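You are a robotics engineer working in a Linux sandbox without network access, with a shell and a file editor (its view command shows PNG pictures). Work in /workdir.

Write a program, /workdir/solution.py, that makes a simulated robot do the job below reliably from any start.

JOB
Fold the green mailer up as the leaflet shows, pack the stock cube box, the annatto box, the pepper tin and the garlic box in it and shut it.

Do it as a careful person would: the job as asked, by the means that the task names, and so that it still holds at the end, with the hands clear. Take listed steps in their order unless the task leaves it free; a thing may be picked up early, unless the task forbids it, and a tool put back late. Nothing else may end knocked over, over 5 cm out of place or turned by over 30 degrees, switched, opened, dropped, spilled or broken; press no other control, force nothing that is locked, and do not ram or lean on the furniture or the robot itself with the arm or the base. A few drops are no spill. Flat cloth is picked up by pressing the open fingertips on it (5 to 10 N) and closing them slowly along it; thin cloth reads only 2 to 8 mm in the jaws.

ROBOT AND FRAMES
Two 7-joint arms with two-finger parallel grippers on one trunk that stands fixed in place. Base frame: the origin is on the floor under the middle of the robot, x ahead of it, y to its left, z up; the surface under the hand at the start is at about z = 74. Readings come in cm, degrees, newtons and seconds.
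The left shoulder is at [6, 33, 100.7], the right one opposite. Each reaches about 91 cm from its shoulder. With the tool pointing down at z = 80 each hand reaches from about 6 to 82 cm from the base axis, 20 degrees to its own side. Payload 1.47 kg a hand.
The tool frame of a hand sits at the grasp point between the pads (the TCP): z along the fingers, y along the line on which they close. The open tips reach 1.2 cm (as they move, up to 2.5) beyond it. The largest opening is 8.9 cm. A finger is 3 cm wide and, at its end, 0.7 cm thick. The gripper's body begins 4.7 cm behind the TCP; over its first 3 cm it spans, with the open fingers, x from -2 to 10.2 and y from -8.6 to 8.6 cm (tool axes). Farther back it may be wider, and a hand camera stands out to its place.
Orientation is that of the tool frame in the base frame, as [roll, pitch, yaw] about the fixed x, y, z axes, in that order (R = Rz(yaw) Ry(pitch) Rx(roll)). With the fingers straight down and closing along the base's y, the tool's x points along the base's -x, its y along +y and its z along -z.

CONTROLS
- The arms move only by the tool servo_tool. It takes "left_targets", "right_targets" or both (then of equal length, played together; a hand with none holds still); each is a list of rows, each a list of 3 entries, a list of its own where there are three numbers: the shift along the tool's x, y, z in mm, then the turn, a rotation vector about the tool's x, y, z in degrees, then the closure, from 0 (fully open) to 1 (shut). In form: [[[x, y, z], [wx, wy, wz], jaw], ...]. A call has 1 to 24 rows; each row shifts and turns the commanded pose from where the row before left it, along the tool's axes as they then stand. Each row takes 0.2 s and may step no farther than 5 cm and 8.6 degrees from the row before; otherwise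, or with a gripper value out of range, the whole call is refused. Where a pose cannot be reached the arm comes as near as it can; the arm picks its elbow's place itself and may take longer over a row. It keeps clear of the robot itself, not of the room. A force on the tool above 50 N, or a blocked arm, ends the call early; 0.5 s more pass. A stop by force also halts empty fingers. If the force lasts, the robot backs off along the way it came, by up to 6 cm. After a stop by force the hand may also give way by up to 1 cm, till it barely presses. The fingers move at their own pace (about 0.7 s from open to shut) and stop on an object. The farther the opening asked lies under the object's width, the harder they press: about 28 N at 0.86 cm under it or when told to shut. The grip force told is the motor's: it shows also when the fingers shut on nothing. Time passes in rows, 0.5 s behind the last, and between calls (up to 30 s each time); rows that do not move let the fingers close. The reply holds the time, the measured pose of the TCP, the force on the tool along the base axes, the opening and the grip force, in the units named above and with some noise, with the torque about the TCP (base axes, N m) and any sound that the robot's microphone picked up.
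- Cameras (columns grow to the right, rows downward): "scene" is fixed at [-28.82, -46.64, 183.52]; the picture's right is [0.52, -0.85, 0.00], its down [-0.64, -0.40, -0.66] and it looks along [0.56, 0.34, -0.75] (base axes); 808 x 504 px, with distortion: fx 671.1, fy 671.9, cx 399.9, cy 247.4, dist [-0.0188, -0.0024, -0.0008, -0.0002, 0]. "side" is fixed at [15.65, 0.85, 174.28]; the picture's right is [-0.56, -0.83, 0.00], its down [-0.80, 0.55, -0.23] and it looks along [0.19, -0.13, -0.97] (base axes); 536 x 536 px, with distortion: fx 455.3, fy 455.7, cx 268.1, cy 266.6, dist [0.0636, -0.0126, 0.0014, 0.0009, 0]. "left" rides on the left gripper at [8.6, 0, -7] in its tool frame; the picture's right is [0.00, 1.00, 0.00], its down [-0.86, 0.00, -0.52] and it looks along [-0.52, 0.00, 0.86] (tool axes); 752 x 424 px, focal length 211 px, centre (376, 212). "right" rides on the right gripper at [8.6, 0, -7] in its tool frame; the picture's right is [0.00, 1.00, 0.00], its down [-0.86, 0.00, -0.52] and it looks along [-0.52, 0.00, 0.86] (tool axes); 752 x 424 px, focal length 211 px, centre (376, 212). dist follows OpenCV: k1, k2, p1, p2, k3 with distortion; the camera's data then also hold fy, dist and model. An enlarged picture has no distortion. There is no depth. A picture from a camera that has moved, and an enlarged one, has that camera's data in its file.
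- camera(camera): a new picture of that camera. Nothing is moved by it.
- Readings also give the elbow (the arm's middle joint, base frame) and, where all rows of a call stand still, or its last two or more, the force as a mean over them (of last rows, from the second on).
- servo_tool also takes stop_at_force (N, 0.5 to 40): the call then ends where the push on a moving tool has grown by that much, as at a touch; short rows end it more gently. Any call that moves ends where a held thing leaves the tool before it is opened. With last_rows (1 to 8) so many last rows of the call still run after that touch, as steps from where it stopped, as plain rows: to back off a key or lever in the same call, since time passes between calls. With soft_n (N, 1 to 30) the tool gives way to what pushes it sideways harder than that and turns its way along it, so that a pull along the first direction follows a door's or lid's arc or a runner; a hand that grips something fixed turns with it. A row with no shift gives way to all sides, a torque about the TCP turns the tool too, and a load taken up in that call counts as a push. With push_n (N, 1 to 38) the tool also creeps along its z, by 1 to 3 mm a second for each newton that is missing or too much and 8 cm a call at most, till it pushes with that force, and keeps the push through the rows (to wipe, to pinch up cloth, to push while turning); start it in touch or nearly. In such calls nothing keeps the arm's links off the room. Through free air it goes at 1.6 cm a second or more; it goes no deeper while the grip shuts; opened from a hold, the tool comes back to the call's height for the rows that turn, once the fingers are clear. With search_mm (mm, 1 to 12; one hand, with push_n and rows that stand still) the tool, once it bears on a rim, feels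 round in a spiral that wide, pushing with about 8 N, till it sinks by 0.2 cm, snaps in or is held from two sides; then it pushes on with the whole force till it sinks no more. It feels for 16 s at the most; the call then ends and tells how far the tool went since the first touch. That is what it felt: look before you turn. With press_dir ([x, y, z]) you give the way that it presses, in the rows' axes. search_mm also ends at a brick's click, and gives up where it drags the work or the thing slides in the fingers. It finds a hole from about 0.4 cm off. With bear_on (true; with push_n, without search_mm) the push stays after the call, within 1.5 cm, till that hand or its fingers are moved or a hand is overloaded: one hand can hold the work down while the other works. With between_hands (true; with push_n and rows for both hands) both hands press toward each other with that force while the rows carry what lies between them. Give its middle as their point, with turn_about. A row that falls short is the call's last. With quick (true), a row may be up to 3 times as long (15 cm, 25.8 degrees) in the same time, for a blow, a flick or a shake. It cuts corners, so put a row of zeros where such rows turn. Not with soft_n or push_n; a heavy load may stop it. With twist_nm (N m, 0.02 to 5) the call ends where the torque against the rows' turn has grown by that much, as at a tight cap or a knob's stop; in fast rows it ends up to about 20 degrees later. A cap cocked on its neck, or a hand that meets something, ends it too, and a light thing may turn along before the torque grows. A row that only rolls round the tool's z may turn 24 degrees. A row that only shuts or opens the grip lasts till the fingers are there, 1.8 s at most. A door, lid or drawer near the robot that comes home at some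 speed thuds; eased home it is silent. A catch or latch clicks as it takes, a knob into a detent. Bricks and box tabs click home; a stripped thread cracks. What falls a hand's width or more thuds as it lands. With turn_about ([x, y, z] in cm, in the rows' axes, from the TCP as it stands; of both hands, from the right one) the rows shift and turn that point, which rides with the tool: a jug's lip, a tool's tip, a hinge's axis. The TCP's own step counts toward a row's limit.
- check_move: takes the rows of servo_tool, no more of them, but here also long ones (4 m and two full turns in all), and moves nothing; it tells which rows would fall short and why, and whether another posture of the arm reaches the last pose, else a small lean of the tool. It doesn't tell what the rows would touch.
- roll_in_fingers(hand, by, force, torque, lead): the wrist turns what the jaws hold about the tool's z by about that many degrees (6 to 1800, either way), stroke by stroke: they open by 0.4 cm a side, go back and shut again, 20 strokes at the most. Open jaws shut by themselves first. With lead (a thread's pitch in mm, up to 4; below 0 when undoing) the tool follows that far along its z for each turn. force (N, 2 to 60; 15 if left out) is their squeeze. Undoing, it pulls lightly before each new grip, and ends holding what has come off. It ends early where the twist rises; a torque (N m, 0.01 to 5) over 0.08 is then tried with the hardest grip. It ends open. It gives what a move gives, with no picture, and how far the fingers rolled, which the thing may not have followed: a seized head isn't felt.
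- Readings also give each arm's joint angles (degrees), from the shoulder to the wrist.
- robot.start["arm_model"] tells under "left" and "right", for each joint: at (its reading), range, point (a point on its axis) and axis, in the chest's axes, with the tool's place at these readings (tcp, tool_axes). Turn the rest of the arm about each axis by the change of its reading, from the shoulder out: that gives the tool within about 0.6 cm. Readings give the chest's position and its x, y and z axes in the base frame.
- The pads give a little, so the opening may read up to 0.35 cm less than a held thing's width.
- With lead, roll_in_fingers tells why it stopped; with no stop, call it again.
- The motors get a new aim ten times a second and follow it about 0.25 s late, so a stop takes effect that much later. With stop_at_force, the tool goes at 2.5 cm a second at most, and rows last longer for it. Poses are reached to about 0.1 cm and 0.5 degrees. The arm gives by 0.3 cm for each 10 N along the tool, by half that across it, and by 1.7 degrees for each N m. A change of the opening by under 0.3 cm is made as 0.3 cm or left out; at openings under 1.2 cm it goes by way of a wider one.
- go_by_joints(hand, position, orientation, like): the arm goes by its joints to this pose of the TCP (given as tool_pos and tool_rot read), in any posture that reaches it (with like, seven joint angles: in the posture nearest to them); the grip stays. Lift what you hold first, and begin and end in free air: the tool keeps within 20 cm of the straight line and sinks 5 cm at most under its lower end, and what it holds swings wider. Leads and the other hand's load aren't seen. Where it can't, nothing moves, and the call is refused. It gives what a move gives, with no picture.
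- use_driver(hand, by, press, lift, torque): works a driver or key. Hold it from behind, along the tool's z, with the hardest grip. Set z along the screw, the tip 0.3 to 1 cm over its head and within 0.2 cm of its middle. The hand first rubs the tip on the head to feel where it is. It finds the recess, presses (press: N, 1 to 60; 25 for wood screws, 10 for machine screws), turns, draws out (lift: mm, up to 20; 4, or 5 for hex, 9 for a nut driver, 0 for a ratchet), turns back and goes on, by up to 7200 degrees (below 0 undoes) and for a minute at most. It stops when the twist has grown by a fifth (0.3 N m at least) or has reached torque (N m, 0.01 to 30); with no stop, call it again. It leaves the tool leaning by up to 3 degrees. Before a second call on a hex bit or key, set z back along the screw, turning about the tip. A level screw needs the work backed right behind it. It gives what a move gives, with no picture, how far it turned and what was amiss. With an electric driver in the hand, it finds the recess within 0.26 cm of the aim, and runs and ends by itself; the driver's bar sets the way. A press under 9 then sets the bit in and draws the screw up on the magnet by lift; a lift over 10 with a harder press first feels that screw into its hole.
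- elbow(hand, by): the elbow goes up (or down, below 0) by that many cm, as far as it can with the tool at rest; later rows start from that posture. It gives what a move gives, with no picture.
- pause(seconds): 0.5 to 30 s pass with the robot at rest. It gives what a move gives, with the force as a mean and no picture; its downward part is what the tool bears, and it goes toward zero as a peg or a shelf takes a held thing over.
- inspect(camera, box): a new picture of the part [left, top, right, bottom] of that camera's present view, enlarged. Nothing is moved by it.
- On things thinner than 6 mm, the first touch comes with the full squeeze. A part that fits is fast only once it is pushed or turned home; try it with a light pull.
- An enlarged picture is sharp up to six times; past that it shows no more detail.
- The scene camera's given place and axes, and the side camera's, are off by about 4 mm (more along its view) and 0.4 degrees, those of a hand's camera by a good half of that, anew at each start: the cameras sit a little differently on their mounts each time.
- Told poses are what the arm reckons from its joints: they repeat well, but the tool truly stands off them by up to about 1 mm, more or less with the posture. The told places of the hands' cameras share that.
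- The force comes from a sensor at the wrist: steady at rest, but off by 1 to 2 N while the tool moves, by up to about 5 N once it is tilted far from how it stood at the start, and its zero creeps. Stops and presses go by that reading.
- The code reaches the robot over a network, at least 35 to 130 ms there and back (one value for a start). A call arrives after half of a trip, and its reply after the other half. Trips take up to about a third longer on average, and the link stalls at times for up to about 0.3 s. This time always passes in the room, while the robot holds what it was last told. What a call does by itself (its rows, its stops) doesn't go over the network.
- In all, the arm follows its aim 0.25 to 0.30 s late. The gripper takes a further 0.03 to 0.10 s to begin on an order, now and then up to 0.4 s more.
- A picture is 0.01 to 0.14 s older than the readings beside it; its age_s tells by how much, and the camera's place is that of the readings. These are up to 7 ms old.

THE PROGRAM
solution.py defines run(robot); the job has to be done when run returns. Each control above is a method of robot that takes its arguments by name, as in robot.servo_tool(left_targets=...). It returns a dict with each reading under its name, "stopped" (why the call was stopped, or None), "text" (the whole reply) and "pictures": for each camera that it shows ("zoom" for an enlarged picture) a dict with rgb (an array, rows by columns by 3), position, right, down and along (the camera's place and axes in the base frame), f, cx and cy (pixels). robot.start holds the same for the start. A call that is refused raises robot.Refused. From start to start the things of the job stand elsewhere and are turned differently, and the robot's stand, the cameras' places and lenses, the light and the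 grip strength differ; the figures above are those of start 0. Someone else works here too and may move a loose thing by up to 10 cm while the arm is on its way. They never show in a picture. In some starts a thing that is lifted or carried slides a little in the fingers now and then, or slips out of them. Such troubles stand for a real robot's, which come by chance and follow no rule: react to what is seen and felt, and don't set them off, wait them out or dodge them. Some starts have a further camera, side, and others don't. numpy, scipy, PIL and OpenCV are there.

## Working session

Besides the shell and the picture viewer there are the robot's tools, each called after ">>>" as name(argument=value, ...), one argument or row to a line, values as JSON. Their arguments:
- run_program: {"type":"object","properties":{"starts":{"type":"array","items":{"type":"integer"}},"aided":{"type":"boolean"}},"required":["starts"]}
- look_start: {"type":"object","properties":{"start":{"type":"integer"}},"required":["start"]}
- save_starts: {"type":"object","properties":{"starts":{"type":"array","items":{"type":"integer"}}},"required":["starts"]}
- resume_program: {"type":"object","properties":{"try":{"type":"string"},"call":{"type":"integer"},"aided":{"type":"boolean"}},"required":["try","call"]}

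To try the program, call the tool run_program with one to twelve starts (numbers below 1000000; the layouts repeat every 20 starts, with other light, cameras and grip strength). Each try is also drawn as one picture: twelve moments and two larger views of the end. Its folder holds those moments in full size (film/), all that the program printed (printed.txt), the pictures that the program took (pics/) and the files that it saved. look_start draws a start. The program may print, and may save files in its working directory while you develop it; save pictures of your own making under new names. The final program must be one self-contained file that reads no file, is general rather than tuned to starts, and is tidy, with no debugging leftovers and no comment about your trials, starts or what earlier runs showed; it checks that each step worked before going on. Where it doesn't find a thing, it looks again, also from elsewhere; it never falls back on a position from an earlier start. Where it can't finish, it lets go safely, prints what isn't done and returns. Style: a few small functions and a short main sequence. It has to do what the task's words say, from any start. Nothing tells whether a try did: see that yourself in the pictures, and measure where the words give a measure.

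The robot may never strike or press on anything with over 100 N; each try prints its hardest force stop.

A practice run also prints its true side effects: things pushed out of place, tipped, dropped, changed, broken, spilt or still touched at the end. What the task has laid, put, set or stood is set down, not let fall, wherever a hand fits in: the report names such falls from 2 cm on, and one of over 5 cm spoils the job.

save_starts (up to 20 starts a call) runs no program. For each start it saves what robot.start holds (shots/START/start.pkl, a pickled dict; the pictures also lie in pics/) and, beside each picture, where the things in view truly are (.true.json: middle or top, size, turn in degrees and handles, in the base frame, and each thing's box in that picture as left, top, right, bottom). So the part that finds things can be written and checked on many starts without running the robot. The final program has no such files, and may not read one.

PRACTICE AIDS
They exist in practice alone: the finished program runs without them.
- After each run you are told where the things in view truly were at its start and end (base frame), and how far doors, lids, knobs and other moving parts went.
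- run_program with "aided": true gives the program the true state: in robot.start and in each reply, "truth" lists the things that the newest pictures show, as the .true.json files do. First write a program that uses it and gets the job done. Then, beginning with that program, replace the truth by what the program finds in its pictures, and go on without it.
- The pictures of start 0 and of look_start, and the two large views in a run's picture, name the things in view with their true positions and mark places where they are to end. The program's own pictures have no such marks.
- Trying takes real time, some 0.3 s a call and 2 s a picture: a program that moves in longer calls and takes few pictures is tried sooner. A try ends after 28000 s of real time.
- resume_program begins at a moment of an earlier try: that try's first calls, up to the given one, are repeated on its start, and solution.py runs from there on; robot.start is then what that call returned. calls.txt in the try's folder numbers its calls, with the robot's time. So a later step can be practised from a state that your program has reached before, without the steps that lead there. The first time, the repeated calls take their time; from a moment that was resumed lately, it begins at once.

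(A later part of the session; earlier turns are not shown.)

```bash
cd /workdir; ls; cat my/mk.sh
```

```text
my
pics
runs
shots
solution.py
start0
cd /workdir; cat my/p1_rig.py my/p15_card.py my/p2_truth.py my/p3_fold.py my/$1.py > solution.py
```

```bash
cd /workdir; cat my/p1_rig.py my/p15_card.py my/p2_truth.py
```

```text
"""Fold the green mailer, pack the four seasonings in it and shut it.

Lengths are in cm, angles in degrees, forces in newtons. The mailer's frame lies on the table under the
middle of its floor: u points to the lid, v to the left, h up.
"""
import re

import cv2
import numpy as np
from scipy.spatial.transform import Rotation

U, V, UP = np.eye(3)
LEFT, RIGHT = 1, -1
NAME = {LEFT: "left", RIGHT: "right"}
STAY = (None, None, None)
HALF = 0.15  # half of the card's thickness
SPAN = 8.88  # the largest opening of the jaws


class Failed(Exception):
    """A step did not work."""


def turn(axis, angle):
    return Rotation.from_rotvec(np.asarray(axis) * angle, degrees=True).as_matrix()


def wrap(angle, period=360):
    return (angle + period / 2) % period - period / 2


def heading(vector):
    return np.degrees(np.arctan2(vector[1], vector[0]))


def tool(camera, lean_u=0, lean_v=0):
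    """Axes of a tool that points down, by the heading of its camera and the lean of its top."""
    return turn(U, -lean_v) @ turn(V, lean_u) @ turn(UP, camera) @ np.diag([1.0, -1, -1])


def tip(width=0, finger=0):
    """The end of the fingers in the tool's frame: their middle, or the pad of finger +1 or -1."""
    reach = np.interp(width, [0, 1.3, 2.7, 4.4, 5.8, 7.1, 8, SPAN], [2.47, 2.54, 2.53, 2.38, 2.16, 1.85, 1.57, 1.22])
    return np.array([0, finger * width / 2, reach])


def between(start, end, step):
    """Poses (position, axes, opening) that lead from one pose to another, a row apart."""
    spin = Rotation.from_matrix(start[1].T @ end[1]).as_rotvec(degrees=True)
    rows = int(max(np.linalg.norm(end[0] - start[0]) / step, np.linalg.norm(spin) / 8)) + 1
    return [(start[0] + (end[0] - start[0]) * t, start[1] @ turn(spin, t), start[2] + (end[2] - start[2]) * t)
            for t in np.linspace(0, 1, rows + 1)[1:]]


class Arms:
    """Moves the hands through poses in the base frame, and keeps track of what they were last told."""

    def __init__(self, robot):
        self.robot, self.reply = robot, robot.start
        self.shoulder = {s: np.array(robot.start["arm_model"][NAME[s]]["point"][0]) for s in NAME}
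        self.aim = {s: (*self.pose(s), float(self.read(s, "gripper_width"))) for s in NAME}
        self.zero = {s: np.zeros(3) for s in NAME}

    def read(self, side, what):
        return np.array(self.reply[f"{NAME[side]}_{what}"])

    def pose(self, side):
        axes = Rotation.from_euler("xyz", self.read(side, "tool_rot"), degrees=True).as_matrix()
        return self.read(side, "tool_pos"), axes

    def sync(self):
        self.aim = {s: (*self.pose(s), self.aim[s][2]) for s in NAME}

    def rows(self, side, poses):
        return [[(a[1].T @ (b[0] - a[0]) * 10).tolist(),
                 Rotation.from_matrix(a[1].T @ b[1]).as_rotvec(degrees=True).tolist(),
                 float(np.clip(1 - b[2] / SPAN, 0, 1))] for a, b in zip([self.aim[side]] + poses, poses)]

    def play(self, paths, step=4.5, **options):
        """Runs each hand through its poses; None keeps a part of a pose. False if a touch ended the move."""
        poses = {}
        for side, path in paths.items():
            poses[side], last = [], self.aim[side]
            for pose in path:
                pose = tuple(old if new is None else new for old, new in zip(last, pose))
                poses[side] += between(last, pose, step)
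                last = pose
        count = max(map(len, poses.values()))
        poses = {s: p + p[-1:] * (count - len(p)) for s, p in poses.items()}
        for first in range(0, count, 24):
            part = {s: p[first:first + 24] for s, p in poses.items()}
            self.reply = self.robot.servo_tool(**{f"{NAME[s]}_targets": self.rows(s, part[s]) for s in part}, **options)
            self.aim.update({s: p[-1] for s, p in part.items()})
            stopped = self.reply["stopped"]
            if stopped:
                wanted = self.aim
                self.sync()
                if "held thing" in stopped:
                    done = first + int((re.findall(r"row (\d+)", stopped) or [1])[0]) - 1
                    return self.play({s: poses[s][done:] if s in poses else [wanted[s]] for s in NAME}, **options)
                if "as was asked" in stopped:
                    return False
                raise Failed(stopped)
            for side in part:
                if f"{NAME[side]} hand out of reach" in self.reply["text"]:
                    self.catch_up(side)
        return True

    def catch_up(self, side):
        """Brings a hand that fell short on its way to where it should have ended."""
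        print('  SHORT',re.search(r".*out of reach.*", self.reply["text"])[0][55:],self.read(side,'joint angles').round())#DEV
        goal = self.aim[side]
        self.aim[side] = (*self.pose(side), goal[2])
        self.reply = self.robot.servo_tool(**{f"{NAME[side]}_targets": self.rows(side, between(self.aim[side], goal, 1))})
        if "out of reach" in self.reply["text"]:
            self.aim[side] = (*self.pose(side), goal[2])
            if np.linalg.norm(goal[0] - self.aim[side][0]) > 0.6:
                raise Failed(f"the {NAME[side]} hand cannot reach")
        else:
            self.aim[side] = goal

    def go(self, side, *path, **options):
        return self.play({side: path}, **options)

    def shift(self, side, by, width=None, rest=0, **options):
        return self.go(side, (self.aim[side][0] + by, None, width), *[STAY] * rest, **options)

    def fly(self, side, goal, height=0):
        self.go(side, (np.maximum(self.aim[side][0], [-99, -99, height]), None, None))
        self.swing(side, (np.maximum(goal[0], [-99, -99, height]), goal[1]))
        self.go(side, (None, None, goal[2]), goal, STAY, STAY)
        self.zero[side] = self.read(side, "contact_force")

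    def excess(self, side, force):
        """By how much the force on the hand, since its last flight, is over the one given."""
        return self.read(side, "contact_force") - self.zero[side] - force

    def bear(self, side, force, tries=4):
        """Moves a hand that touches something until it feels the given force."""
        for _ in range(tries):
            excess = self.excess(side, force)
            if np.linalg.norm(excess) < 0.14 * np.linalg.norm(force):
                break
            self.shift(side, excess * [0.045, 0.045, 0.035], rest=2, step=0.3)

    def wait(self, seconds):
        self.reply = self.robot.pause(seconds=seconds)

    def swing(self, side, goal):
        """Goes to a pose by the joints, which leaves the elbow up and the wrist unwound."""
        bearing = heading(goal[0] - 24 * goal[1][:, 2] - self.shoulder[side])
        like = [-side * bearing, -10, 0, 120, 0, 70, max(wrap(side * (heading(goal[1][:, 0]) - bearing) + 20) - 20, -170)]
        self.reply = self.robot.go_by_joints(
            hand=NAME[side], position=goal[0].tolist(), like=[float(q) for q in like],
            orientation=Rotation.from_matrix(goal[1]).as_euler("xyz", degrees=True).tolist())
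        self.aim[side] = (*self.pose(side), self.aim[side][2])


class Crease:
    """A crease in the mailer's frame: a point on it, the way its flap runs when flat, and the way it folds."""

    def __init__(self, point, flat, fold=UP):
        self.point, self.flat, self.fold = np.array(point, float), flat, fold
        self.axis = np.cross(flat, fold)

    def along(self, angle):
        return turn(self.axis, angle) @ self.flat

    def at(self, angle, radius, behind=0):
        return self.point + radius * self.along(angle) - behind * self.along(angle + 90)


def die_cut():
    """The flat blank: each panel's parent, crease and outline."""
    def panel(parent, way, outline, mirror=None):
        outline = np.array(outline, float)
        if mirror:
            outline = np.r_[outline, outline[::-1] * mirror]
        outline = np.c_[outline, np.full(len(outline), HALF)]
        return parent, Crease(outline[0], way), outline

    panels = {
        "floor": panel(None, U, [(-5.4, 9.33), (5.4, 9.33)], (1, -1)),
        "front": panel("floor", -U, [(-5.4, 9), (-11.17, 9), (-11.17, 1.05), (-10.4, 0.72), (-10.12, 0.1)], (1, -1)),
        "back": panel("floor", U, [(5.4, 9), (11.21, 9)], (1, -1)),
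        "lid": panel("back", U, [(11.21, 8.21), (21.66, 8.21)], (1, -1)),
        "tuck": panel("lid", U, [(21.66, 7.7), (24.45, 7.7), (25.6, 7.4), (26.45, 6.55), (26.75, 5.4)], (1, -1))}
    for side in NAME:
        def beside(parent, outline, mirror=None, end=1):
            return panel(parent, side * V, np.array(outline) * [end, side], mirror)

        for wall, end in (("front", -1), ("back", 1)):
            panels[f"{wall} ear", side] = beside(wall, [(5.7, 9), (5.7, 13.6), (6.05, 13.95), (9.4, 13.95),
                                                        (10.8, 11.5), (10.95, 9)], end=end)
        panels["outer", side] = beside("floor", [(5.52, 9.33), (5.52, 15.12)], (-1, 1))
        panels["top", side] = beside(("outer", side), [(5.13, 15.12), (5.13, 15.83)], (-1, 1))
        panels["inner", side] = beside(("top", side), [(5.1, 15.83), (4.8, 21.37)], (-1, 1))
        panels["wing", side] = beside("lid", [(11.45, 8.21), (12.1, 9.9), (13.8, 11.8), (15.85, 13.05),
                                              (19.2, 13.05), (20.9, 8.21)])
    return panels


PANELS = die_cut()


def folded(angles):
    """The rotation and shift that take each panel from the flat blank to its place."""
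    frames = {None: (np.eye(3), np.zeros(3))}
    for name, (parent, crease, _) in PANELS.items():
        spin, (axes, shift) = turn(crease.axis, angles.get(name, 0)), frames[parent]
        frames[name] = axes @ spin, shift + axes @ (crease.point - spin @ crease.point)
    return frames


import builtins
np.set_printoptions(precision=1, suppress=True, linewidth=200)
def print(*a):
    with open('log.txt','a') as f: builtins.print(*a,file=f)
def truth(r):
    T={t['name'].replace('green mailer ',''):t for t in r.get('truth',[])}; m=T.get('green mailer')
    for wall,e,kids in(('front wall',-1,('left front ear','right front ear')),('back wall',1,('lid','left back ear','right back ear'))):
        for k in kids:
            if m and not m['tilt'] and wall not in T and k in T:
                p=turn(UP,m['yaw']+90).T@(np.array(T[k]['pivot'])-m['centre']); a=np.array(T[k]['axis'])@turn(UP,m['yaw']+90)
                T[wall]={'now':heading([p[0]*e-5.4,p[2]]) if k=='lid' else heading(np.sign(a[2])*a[[0,2]]*[e,1])}
    return T
KEY={'front wall':'front','back wall':'back','lid':'lid','tuck flap':'tuck'}
for s_ in NAME: KEY.update({f'{NAME[s_]} {a}':(b,s_) for a,b in{'front ear':'front ear','back ear':'back ear','outer wall':'outer','wall top':'top','inner wall':'inner','lid wing':'wing'}.items()})
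def short(k): return k if isinstance(k,str) else NAME[k[1]][0].upper()+''.join(w[0] for w in k[0].split())
def note(arms,box,tag):
    T=truth(arms.reply); m=T.get('green mailer'); o=[tag,'t%.0f'%arms.reply['time']]
    now={short(KEY[n]):t['now'] for n,t in T.items() if 'now' in t}; old=note.__dict__
    o+=[f'{k}={a:.0f}' for k,a in now.items() if abs(a-old.get(k,0))>1.5]; old.update({k:a for k,a in now.items() if abs(a-old.get(k,0))>1.5})
    o+=[f'F{NAME[s][0]}{box.axes.T@arms.excess(s,0)}' for s in NAME if np.linalg.norm(arms.excess(s,0))>.9]
    if m: o+=['M',box.axes.T@(m['centre']-box.place),'%.0f'%wrap(m['yaw']+90-heading(box.axes[:,0])),m['tilt'] or '']
    print(*o)
class Mailer:
    def __init__(s): s.angle={k:0. for k in KEY.values()}
    def pose(s,point,axes,width=0,at=None):
        axes=s.axes@axes; return s.place+s.axes@point-axes@(tip(width) if at is None else at),axes,width
    def over(s,h): return s.place[2]+h
    def take(s,r):
        T=truth(r)
        if 'green mailer' in T: m=T['green mailer']; s.place=np.r_[m['centre'][:2],74.]; s.axes=turn(UP,m['yaw']+90)
        s.angle.update({KEY[n]:t['now'] for n,t in T.items() if 'now' in t})
def look(arms,box,last=LEFT):
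    park(arms,box)
    for s in(-last,last): box.take(arms.robot.camera(camera=NAME[s]))
    print('LOOK',getattr(arms.robot,'n',0),'t%.0f'%arms.reply['time'],box.place[:2],'%.0f'%heading(box.axes[:,0]),*[f'{short(k)}={a:.0f}' for k,a in box.angle.items() if abs(a)>1.5],[arms.read(s,'joint angles')[[0,2]].round().tolist() for s in NAME])
class Spy:
    def __init__(s,r): s.r=r; s.start=r.start; s.n=0; s.Refused=r.Refused
    def __getattr__(s,k):
        def f(**kw):
            r=getattr(s.r,k)(**kw); s.n+=1
            if r.get('stopped'): print('  STOP',s.n,r['stopped'][8:75])
            for l in r.get('text','').split('\n'):
                if 'sound' in l.lower() or 'click' in l.lower(): print('  HEARD',s.n,repr(l[:160]))
            return r
        return f
def run(robot):
    import traceback
    arms=Arms(Spy(robot)); box=Mailer(); box.take(robot.start)
    if not hasattr(box,'place'): box.take(robot.camera(camera='scene'))
    try: main(arms,box)
    except Exception: print(''.join(l for l in traceback.format_exc().splitlines(True) if '^^' not in l and 'File' not in l)[-600:],[arms.read(s,'joint angles').round() for s in NAME]); note(arms,box,'fail')
```

```bash
cd /workdir; cat my/p3_fold.py; echo ------; cat my/m1.py; echo -----; cat my/m2.py
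```

```text
BALL = np.array([0, 0, 2.07])  # the middle of the shut fingertips, in the tool's frame


def bulge(axes, way):
    """How far the shut fingertips stand out from their middle in a direction."""
    x, y, z = np.abs(axes.T @ way)
    return max(1.15 * x + 0.68 * y + 0.4 * np.hypot(x, z), 0.8 * x + 1.3 * y - 0.52 * z)


def behind_flap(box, crease, angle, length, depth, axes, gap=0):
    """The pose of shut fingers that hold a flap at an angle, reaching past its edge by a depth."""
    face = max(angle, heading([-axes[:, 2] @ crease.flat, -axes[:, 2] @ crease.fold]))
    way = crease.along(face + 90)
    middle = crease.at(angle, length, HALF) - depth * crease.along(face) - (bulge(axes, way) + gap) * way
    return box.pose(middle, axes, 0, BALL)


def press(arms, box, side, u, v, axes, width, force):
    """Holds the flat card down with the fingertips."""
    clear = 0.6
    arms.fly(side, box.pose([u, v, 2 * HALF + bulge(axes, UP) + clear], axes, width, tip(width) - 0.4 * UP), box.over(27))
    inward = turn(UP, heading(arms.shoulder[side] - arms.aim[side][0])) @ U
    touch = arms.aim[side][0] - clear * UP
    arms.go(side, (touch, None, None), (touch + force * (0.026 * inward - 0.04 * UP), None, None), STAY, STAY, step=0.4)
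    arms.bear(side, force * UP, 2)


def let_go(arms, side):
    """Eases a hand's push off and lifts it."""
    place = arms.pose(side)[0]
    arms.go(side, (place, None, None), (place + 2 * UP, None, None), step=1)


def peel(arms, box, side, crease, length, camera, force):
    """Lifts a flap that lies flat: a pad pushes on its edge and takes it along the arc by friction."""
    top, follow, width, axes = 40, 0.4, 7.6, turn(crease.axis, -3) @ tool(camera)
    pad = tip(width, np.sign(axes[:, 1] @ crease.flat))
    edge = crease.at(0, length) - HALF * UP
    arms.fly(side, box.pose(edge + 0.5 * crease.flat + UP, axes, width, pad), box.over(27))
    arms.shift(side, -1.05 * UP, rest=2, step=0.3)
    arms.bear(side, 4 * UP)
    note(arms, box, f'down {arms.aim[side][0][2]+(arms.aim[side][1]@pad)[2]-74:.2f}')#DEV
    arms.shift(side, -(box.axes @ crease.flat) - 0.05 * UP, rest=2, step=0.3)
    arms.bear(side, box.axes @ ((force + 1.5) * crease.flat + 4 * UP))
    pivot, axis = box.place + box.axes @ crease.point, box.axes @ crease.axis
    for _ in range(16):
        place, axes = arms.pose(side)
        spoke = place + axes @ pad - pivot
        angle = heading([spoke @ box.axes @ crease.flat, spoke[2] + HALF])
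        out = box.axes @ crease.along(angle)
        excess = arms.excess(side, force * out) @ out
        note(arms, box, f'peel {angle:.0f} r{np.linalg.norm(spoke):.2f} ex{excess:.1f}')#DEV
        if angle > top - 3 or excess < -0.85 * force:
            break
        more = min(8, 3 + angle, top - angle)
        lag = arms.aim[side][0] - place + 0.055 * excess * out
        axes = turn(axis, follow * more) @ arms.aim[side][1]
        arms.go(side, (pivot + turn(axis, more) @ spoke - axes @ pad + lag, axes, None), STAY, STAY, step=0.4)
    arms.wait(5)
    arms.shift(side, 4 * box.axes @ crease.along(angle / 2), step=0.6)


def lift(arms, box, side, crease, length, camera, force):
    """Stands a flat flap up against the pad of an open finger."""
    peel(arms, box, side, crease, length, camera, force)
    note(arms, box, 'peeled'); first = 10#DEV

    def push(angle, gap=0):
        done = np.clip((angle - 45) / 45, 0, 1)
        axes, width = turn(crease.axis, -12 * (1 - done)) @ tool(camera), 7 - 3 * done
        point = crease.at(angle, length - 0.2, HALF) + (1.6 + 1.2 * done) * axes[:, 2] + gap * crease.flat
        return box.pose(point, axes, width, tip(width, np.sign(axes[:, 1] @ crease.flat)))

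    arms.go(side, push(25, 1.5), push(first, 0.8), step=1.5)
    sweep(arms, box, side, [push(a) for a in np.linspace(first, 88, 15)], 5, step=0.7)


def park(arms, box, *sides):
    """Lifts the hands to their own sides of the mailer."""
    for side in sides or NAME:
        arms.go(side, (np.maximum(arms.aim[side][0], [-99, -99, box.over(26)]), None, None))
        arms.swing(side, box.pose([-3, 19 * side, 25], tool(-70 * side)))


def sweep(arms, box, side, arc, n, **kw):#DEV
    for k in range(0,len(arc),n): arms.go(side, *arc[k:k+n], STAY, STAY, **kw); note(arms, box, k)#DEV


FRONT = Crease([-5.4, -4.5, HALF], -U)
FLOOR = Crease([5.4, -4.5, HALF], -U)


def front_grip(box, tilt, wall=90, width=0):
    """The right hand's grip on the front wall, for a tilt of the floor and a slope of the wall."""
    point = FLOOR.at(tilt, 10.8) + 2.77 * FRONT.along(wall)
    return box.pose(point, turn(V, wall - 90) @ tool(90, 0, -35), width, tip())


def crease_walls(arms, box):
    """Swings the floor up from the back wall by the front wall, and lays it down with that wall upright."""
    press(arms, box, LEFT, 9.3, 0, tool(0, 22, 25), 0, 25)
    lift(arms, box, RIGHT, FLOOR, 16.57, 90, 7.5)
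    arms.go(RIGHT, front_grip(box, 90, width=1.2), front_grip(box, 90), STAY, STAY)
    arms.wait(5)
    sweep(arms, box, RIGHT, [front_grip(box, a) for a in np.linspace(90, 45, 8)], 4, step=1)
    let_go(arms, LEFT)
    park(arms, box, LEFT)
    sweep(arms, box, RIGHT, [front_grip(box, a) for a in np.linspace(45, 0, 8)], 4, step=1)


def set_front(arms, box):
    """Folds the gripped front wall over as far as it goes, so that it springs back to about upright."""
    arc = [front_grip(box, 0, a) for a in np.linspace(90, 141, 8)]
    sweep(arms, box, RIGHT, arc, 2, step=0.6)
    arms.wait(12)
    note(arms, box, 'held')#DEV
    arms.go(RIGHT, *arc[::-1], front_grip(box, 0, 84), front_grip(box, 0, 84, 3), STAY, STAY)
    arms.shift(RIGHT, 5 * UP)
    note(arms, box, 'free'); box.take(arms.reply)#DEV


def set_back(arms, box):
    """Folds the back wall over by the lid, so that it springs back to about upright."""
    crease, axes = Crease([5.4, -3, HALF], U), tool(-90, 0, 20)
    press(arms, box, RIGHT, 0, -18.5, tool(90, 0, -35), 7, 22)
    first = box.angle["back"] - 2
    arc = [behind_flap(box, crease, a, 21.35, 2.5, axes) for a in np.linspace(first, 148, 16)]
    arms.fly(LEFT, behind_flap(box, crease, first, 21.35, 2.5, axes, 1), box.over(27))
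    sweep(arms, box, LEFT, arc, 2, step=1.5)
    arms.wait(12)
    note(arms, box, 'held')#DEV
    arms.go(LEFT, *arc[:3:-1], step=3)
    let_go(arms, RIGHT)


def hold_side(arms, box, side):
    """Holds the mailer down astride the crease of a side that lies flat."""
    press(arms, box, side, -0.5, 9.3 * side, tool(180), 5.5, 22)


def fold_ear(arms, box, side, wall):
    """Pushes the ear of the front or back wall round, so that it springs back to about square."""
    axes, shift = folded(box.angle)[wall]
    back = wall == "back"
    crease = Crease(axes @ [7.7 if back else -7.7, 9 * side, HALF] + shift, side * V, axes @ UP)

    def poke(angle, gap=0):
        lean = [np.interp(angle, [0, 30, 55, 80, 160], past_wing) if back else plain
                for plain, past_wing in ((0, [-5, -13, -16, -13, -20]), (10, [45, 45, 36, 15, 10]))]
        depth = np.interp(angle, [0, 70], [1, 1.3])
        return behind_flap(box, crease, angle, 4.95, depth, tool(180, lean[0], lean[1] * side), gap)

    arc = [poke(a) for a in np.linspace(0, 165, 16)]
    arms.fly(side, drawn_back(poke(0, 0.8), 8), box.over(27))
    arms.go(side, poke(0, 0.8), step=1.5)
    sweep(arms, box, side, arc, 8, step=1)
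    arms.wait(3)
    arms.go(side, *arc[:6:-2], drawn_back(arc[7], 8))


def drawn_back(pose, by):
    return pose[0] - by * pose[1][:, 2], *pose[1:]


def take_front(arms, box):
    """Takes the standing front wall in the right hand and holds it upright."""
    wall = box.angle["front"]
    arms.fly(RIGHT, drawn_back(front_grip(box, 0, wall, 4), 6), box.over(27))
    arms.go(RIGHT, front_grip(box, 0, wall, 4), front_grip(box, 0, wall, 1.5), front_grip(box, 0, wall), STAY, STAY,
            front_grip(box, 0, 91), step=1)


def nudge_back(arms, box):
    crease, axes = Crease([5.4, 4, HALF], U), tool(-90, 0, 15)
    arms.fly(LEFT, behind_flap(box, crease, box.angle["back"], 21.35, 2.5, axes, 1.5), box.over(27))
    sweep(arms, box, LEFT, [behind_flap(box, crease, a, 21.35, 2.5, axes) for a in (78, 88, 99)], 3, step=1.2)
    arms.wait(5)
    sweep(arms, box, LEFT, [behind_flap(box, crease, a, 21.35, 2.5, axes) for a in (88, 76)], 2, step=0.7)


def tilted(box, pose, side, angle):
    """A pose turned about the crease opposite a side, so that this side rises."""
    pivot, spin = box.place + box.axes @ [0, -9.33 * side, 0], turn(box.axes[:, 0], angle * side)
    return pivot + spin @ (pose[0] - pivot), spin @ pose[1], pose[2]


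def roll_side(arms, box, side):
    """Raises a side wall, rolls its inner half over the ears and squeezes it home."""
    def finger(v, h, lean, width):
        return box.pose([0, v * side, h], tool(180, 0, lean * side), width, tip(width, -side))

    hold = arms.aim[-side]
    arms.go(-side, tilted(box, hold, side, 10), step=0.5)
    arms.fly(side, finger(24, 8, 30, 0), box.over(27))
    arms.go(side, finger(23, 3, 30, 0), finger(20.8, 2.6, 30, 0), step=1)
    note(arms, box, 'behind')#DEV
    arms.go(-side, (hold[0] - 0.15 * UP, *hold[1:]), STAY, step=0.25)
    note(arms, box, 'down')#DEV
    sweep(arms, box, side, [finger(*f) for f in (
        (18.4, 5, 25, 0), (14.9, 7.6, 15, 2), (11.3, 9, 15, 4), (8, 8.9, 20, 5.5), (6.3, 7.8, 22, 5.5), (5.4, 6.2, 22, 4.9),
        (5.7, 4.4, 15, 4), (6.9, 3, 6, 2.6), (8.1, 2.5, 0, 1.4), (8.97, 2.5, 0, 0))], 1, step=0.5)
------


def main(arms,box):
    for s in NAME: arms.swing(s,(np.array([34,33*s,106.]),tool(-90*s)))
    look(arms,box)
    crease_walls(arms,box)
    set_front(arms,box); look(arms,box); box.angle['back']=43; set_back(arms,box); look(arms,box)
    for s in(LEFT,RIGHT):
        box.angle.update(back=83,front=83)
        hold_side(arms,box,-s)
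        for e in('back','front'): fold_ear(arms,box,s,e)
        let_go(arms,-s); look(arms,box,RIGHT)
    hold_side(arms,box,LEFT); roll_side(arms,box,RIGHT)
-----


def main(arms,box):
    look(arms,box,RIGHT)
    take_front(arms,box); note(arms,box,'took'); nudge_back(arms,box); box.take(arms.robot.camera(camera='left'))
    print('N',arms.robot.n)
    roll_side(arms,box,LEFT)
    arms.robot.camera(camera='right'); arms.robot.camera(camera='left'); print(arms.read(LEFT,'gripper_width'),arms.robot.n)
    arms.go(LEFT,(None,None,4),STAY,STAY,STAY); note(arms,box,'open'); arms.shift(LEFT,6*UP); note(arms,box,'up');  arms.robot.camera(camera='left')
```

```bash
cd /workdir; sh my/mk.sh m2; python -c "import solution"
```

```text
(no output)
```

>>> resume_program(
  try="038_start0",
  call=171,
  aided=true,
)

```text
start 0: the program ran to its end; ended at 443 s after 39 calls; force stops 0; side effects: mailer front is still touched; picture: runs/039_start0/film.png
truly, at the start (base frame, cm): green mailer middle [34.1, 6.5, 74.1], turned -96.0 degrees; stock cube box middle [48.9, -22.3, 75.8], turned 162.0 degrees; green mailer inside top [34.5, 6.5, 74.3], turned -96.0 degrees; annatto box middle [47.1, -29.1, 75.8], turned 155.0 degrees; pepper tin middle [43.8, -35.3, 75.8], turned 161.0 degrees; garlic box middle [42.0, -42.1, 75.8], turned 157.0 degrees; green mailer right lid wing middle [49.4, -5.4, 74.1], turned to 0.0 degrees (shut 90.0, open 0.0); green mailer right back ear middle [41.0, -5.6, 74.1], turned to 0.0 degrees (shut 90.0, open 0.0); green mailer lid middle [50.4, 4.8, 74.1], turned to -0.0 degrees (shut 90.0, open 0.0); green mailer back wall middle [42.4, 5.7, 74.1], turned to -0.0 degrees (shut 90.0, open 0.0); seasoning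 board middle [45.2, -32.9, 75.6], turned 159.0 degrees; green mailer tuck flap middle [58.2, 4.0, 74.1], turned to -0.0 degrees (shut 90.0, open 0.0); green mailer right outer wall middle [32.8, -5.6, 74.1], turned to -0.0 degrees (shut 90.0, open 0.0); green mailer right wall top middle [32.5, -8.9, 74.1], turned to 0.0 degrees (shut 90.0, open 0.0); green mailer left lid wing middle [51.6, 15.1, 74.1], turned to 0.0 degrees (shut 90.0, open 0.0); green mailer right inner wall middle [32.2, -12.0, 74.1], turned to 0.0 degrees (shut 90.0, open 0.0)
truly, at the end (base frame, cm): green mailer middle [34.5, 6.6, 74.2], turned -95.0 degrees; stock cube box middle [48.9, -22.3, 75.8], turned 162.0 degrees; green mailer inside top [34.9, 6.6, 74.3], turned -95.0 degrees; annatto box middle [47.1, -29.1, 75.8], turned 155.0 degrees; pepper tin middle [43.8, -35.3, 75.8], turned 161.0 degrees; garlic box middle [42.0, -42.1, 75.8], turned 157.0 degrees; green mailer left inner wall middle [35.4, 17.1, 80.8], turned to 64.5 degrees (shut 90.0, open 0.0); green mailer right front ear middle [30.7, -2.3, 76.9], turned to 86.3 degrees (shut 90.0, open 0.0); green mailer front wall middle [29.1, 7.1, 77.0], turned to 91.0 degrees (shut 90.0, open 0.0); green mailer left wall top middle [35.6, 19.5, 79.0], turned to 34.3 degrees (shut 90.0, open 0.0); green mailer left lid wing middle [42.6, 16.2, 85.1], turned to 0.3 degrees (shut 90.0, open 0.0); green mailer left back ear middle [38.9, 15.4, 77.3], turned to 86.5 degrees (shut 90.0, open 0.0); green mailer left front ear middle [32.3, 15.8, 76.9], turned to 89.9 degrees (shut 90.0, open 0.0); green mailer left outer wall middle [35.4, 17.7, 76.4], turned to 51.5 degrees (shut 90.0, open 0.0); green mailer right outer wall middle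 [33.4, -5.6, 74.2], turned to 0.7 degrees (shut 90.0, open 0.0); green mailer right back ear middle [37.3, -2.8, 77.3], turned to 85.8 degrees (shut 90.0, open 0.0)
truly, parts that move: green mailer right lid wing turns from 90 (shut) to 0 (open) degrees: 0 at the start, 0 to 0.3 on the way, 0.3 at the end; green mailer right back ear turns from 90 (shut) to 0 (open) degrees: 0 at the start, -9 to 151.1 on the way, 85.8 at the end; green mailer lid turns from 90 (shut) to 0 (open) degrees: -0 at the start, -0 to 7.8 on the way, 3.7 at the end; green mailer back wall turns from 90 (shut) to 0 (open) degrees: -0 at the start, -0 to 92.5 on the way, 79.1 at the end; green mailer tuck flap turns from 90 (shut) to 0 (open) degrees: -0 at the start, -0 to 1.4 on the way, 0.5 at the end; green mailer right outer wall turns from 90 (shut) to 0 (open) degrees: -0 at the start, -0 to 11.4 on the way, 0.7 at the end; green mailer right wall top turns from 90 (shut) to 0 (open) degrees: 0 at the start, -0.5 to 11.5 on the way, 0.2 at the end; green mailer left lid wing turns from 90 (shut) to 0 (open) degrees: 0 at the start, 0 to 0.3 on the way, 0.3 at the end
```

```bash
cd /workdir; d=$(ls -d runs/*|tail -1); echo $d; cat $d/log.txt; ls $d $d/pics
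```

```text
runs/039_start0
LOOK 6 t378 [34.4  6.8] -5 front=74 back=68 Lfe=92 Lbe=89 Rfe=86 Rbe=86 [[15.0, -0.0], [41.0, 1.0]]
took t387 Rfe=86 front=91 Rbe=86 back=69 Lfe=92 lid=2 M [ 0.2 -0.1  0.2] -1 
0 t395 lid=8 back=92 M [ 0.1 -0.1  0.3] 0 1
0 t404 lid=4 back=79 M [ 0.2 -0.1  0.2] 0 
N 17
behind t416 Ro=10 Fl[ 0.2  1.2 -0.3] Fr[ 0.2 -1.   0.7] M [-0.1 -0.2  1.7] 0 10
down t418 Li=8 Lt=9 Ro=1 Lo=15 Fl[ 0.2  1.  -0.7] Fr[ 0.3 -1.3  3.8] M [0.  0.  0.2] 0 
0 t421 Lo=33 Lbe=89 back=77 Fl[ 0.2  1.1 -0.2] Fr[-0.8 -5.8  9.7] M [-0.1 -0.1  0.1] -1 
1 t424 Lt=7 Lo=59 Fr[ 0.5 -0.1  1.7] M [-0.1 -0.1  0.2] -1 
2 t426 Li=5 Lt=5 Lo=82 Fr[ 0.3 -2.4  2.5] M [-0.1 -0.1  0.2] -1 
3 t429 Li=12 Lt=17 Lo=90 Fl[0.2 2.4 0.4] Fr[-0.  -5.4  7.8] M [-0.1 -0.1  0.1] -1 
4 t431 Lt=45 Lbe=93 Fl[0.2 1.6 1.9] Fr[-0.1 -5.1  6.6] M [0.  0.  0.1] -1 
5 t433 Lt=66 Li=23 Lbe=97 Fl[-0.6  1.4  3.3] Fr[ 1.4 -0.6  2.6] M [ 0.  -0.1  0.2] -1 
6 t434 Li=57 Fl[ 0.5 -0.1  2.4] Fr[ 1.  -1.3  1.7] M [ 0.  -0.1  0.2] -1 
  STOP 31 in row 4 (left hand): the held thing left the tool; the commanded p
7 t437 Lt=57 Li=96 Lo=89 Lbe=89 Fl[-1.1  2.2  2.9] Fr[ 1.5 -0.7  4.3] M [ 0.  -0.1  0.1] 0 
8 t438 Li=109 Fl[-1.2 -2.1  6.1] Fr[ 1.5  2.7 -0.6] M [ 0.  -0.1  0.2] 0 
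9 t440 Li=122 Lo=90 Lfe=90 Fl[-1.2 -0.3  4.3] Fr[ 2.4 -2.2  3.5] M [ 0.  -0.1  0.2] 0 
0.91 36
open t442 Lt=48 Li=105 Lo=89 back=79 Fl[-0.2 -1.1  0.5] Fr[ 0.3 -0.3  1.9] M [-0.1 -0.1  0.2] 0 
up t443 Li=65 Lt=34 Lbe=86 Lo=52 Fr[ 0.5 -0.1  3.8] M [-0.1 -0.1  0.2] 0 
runs/039_start0:
calls.txt
film
film.png
log.txt
pics
printed.txt
solution.py

runs/039_start0/pics:
209_left.json
209_left.png
215_left.json
215_left.png
216_right.json
216_right.png
228_left.json
228_left.png
248_right.json
248_right.png
249_left.json
249_left.png
252_left.json
252_left.png
```

View /workdir/runs/039_start0/pics/248_right.png

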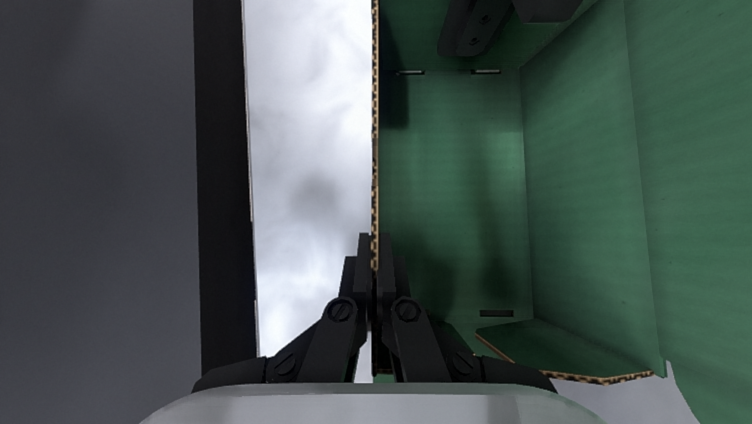

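View /workdir/runs/039_start0/pics/249_left.png

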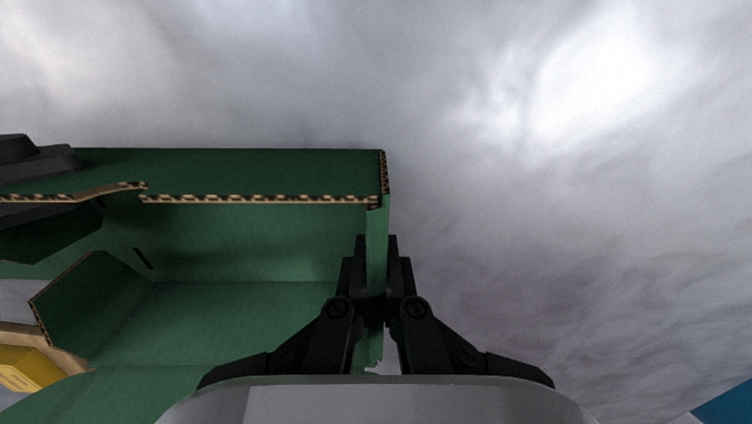

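```bash
cd /workdir; tail -42 runs/039_start0/calls.txt | cut -c1-150
```

```text
169 367.6 s go_by_joints
170 367.7 s camera
171 367.8 s camera
172 368.7 s servo_tool
173 373.3 s go_by_joints
174 374.1 s servo_tool
175 377.6 s go_by_joints
176 377.8 s camera
177 377.9 s camera
178 378.7 s servo_tool
179 380.4 s go_by_joints
180 382.8 s servo_tool
181 386.8 s servo_tool
182 387.6 s servo_tool
183 389.3 s go_by_joints
184 391.3 s servo_tool
185 395.0 s servo_tool
186 400.6 s pause
187 404.2 s servo_tool
188 404.3 s camera
189 405.6 s servo_tool
190 406.6 s servo_tool
191 412.0 s go_by_joints
192 414.1 s servo_tool
193 416.5 s servo_tool
194 418.4 s servo_tool
195 421.0 s servo_tool
196 423.6 s servo_tool
197 425.9 s servo_tool
198 428.7 s servo_tool
199 430.7 s servo_tool
200 432.6 s servo_tool
201 434.2 s servo_tool
202 436.4 s servo_tool
203 437.2 s servo_tool
204 438.4 s servo_tool
205 439.6 s servo_tool
206 439.7 s camera
207 439.9 s camera
208 442.1 s servo_tool
209 443.2 s servo_tool
210 443.3 s camera
```

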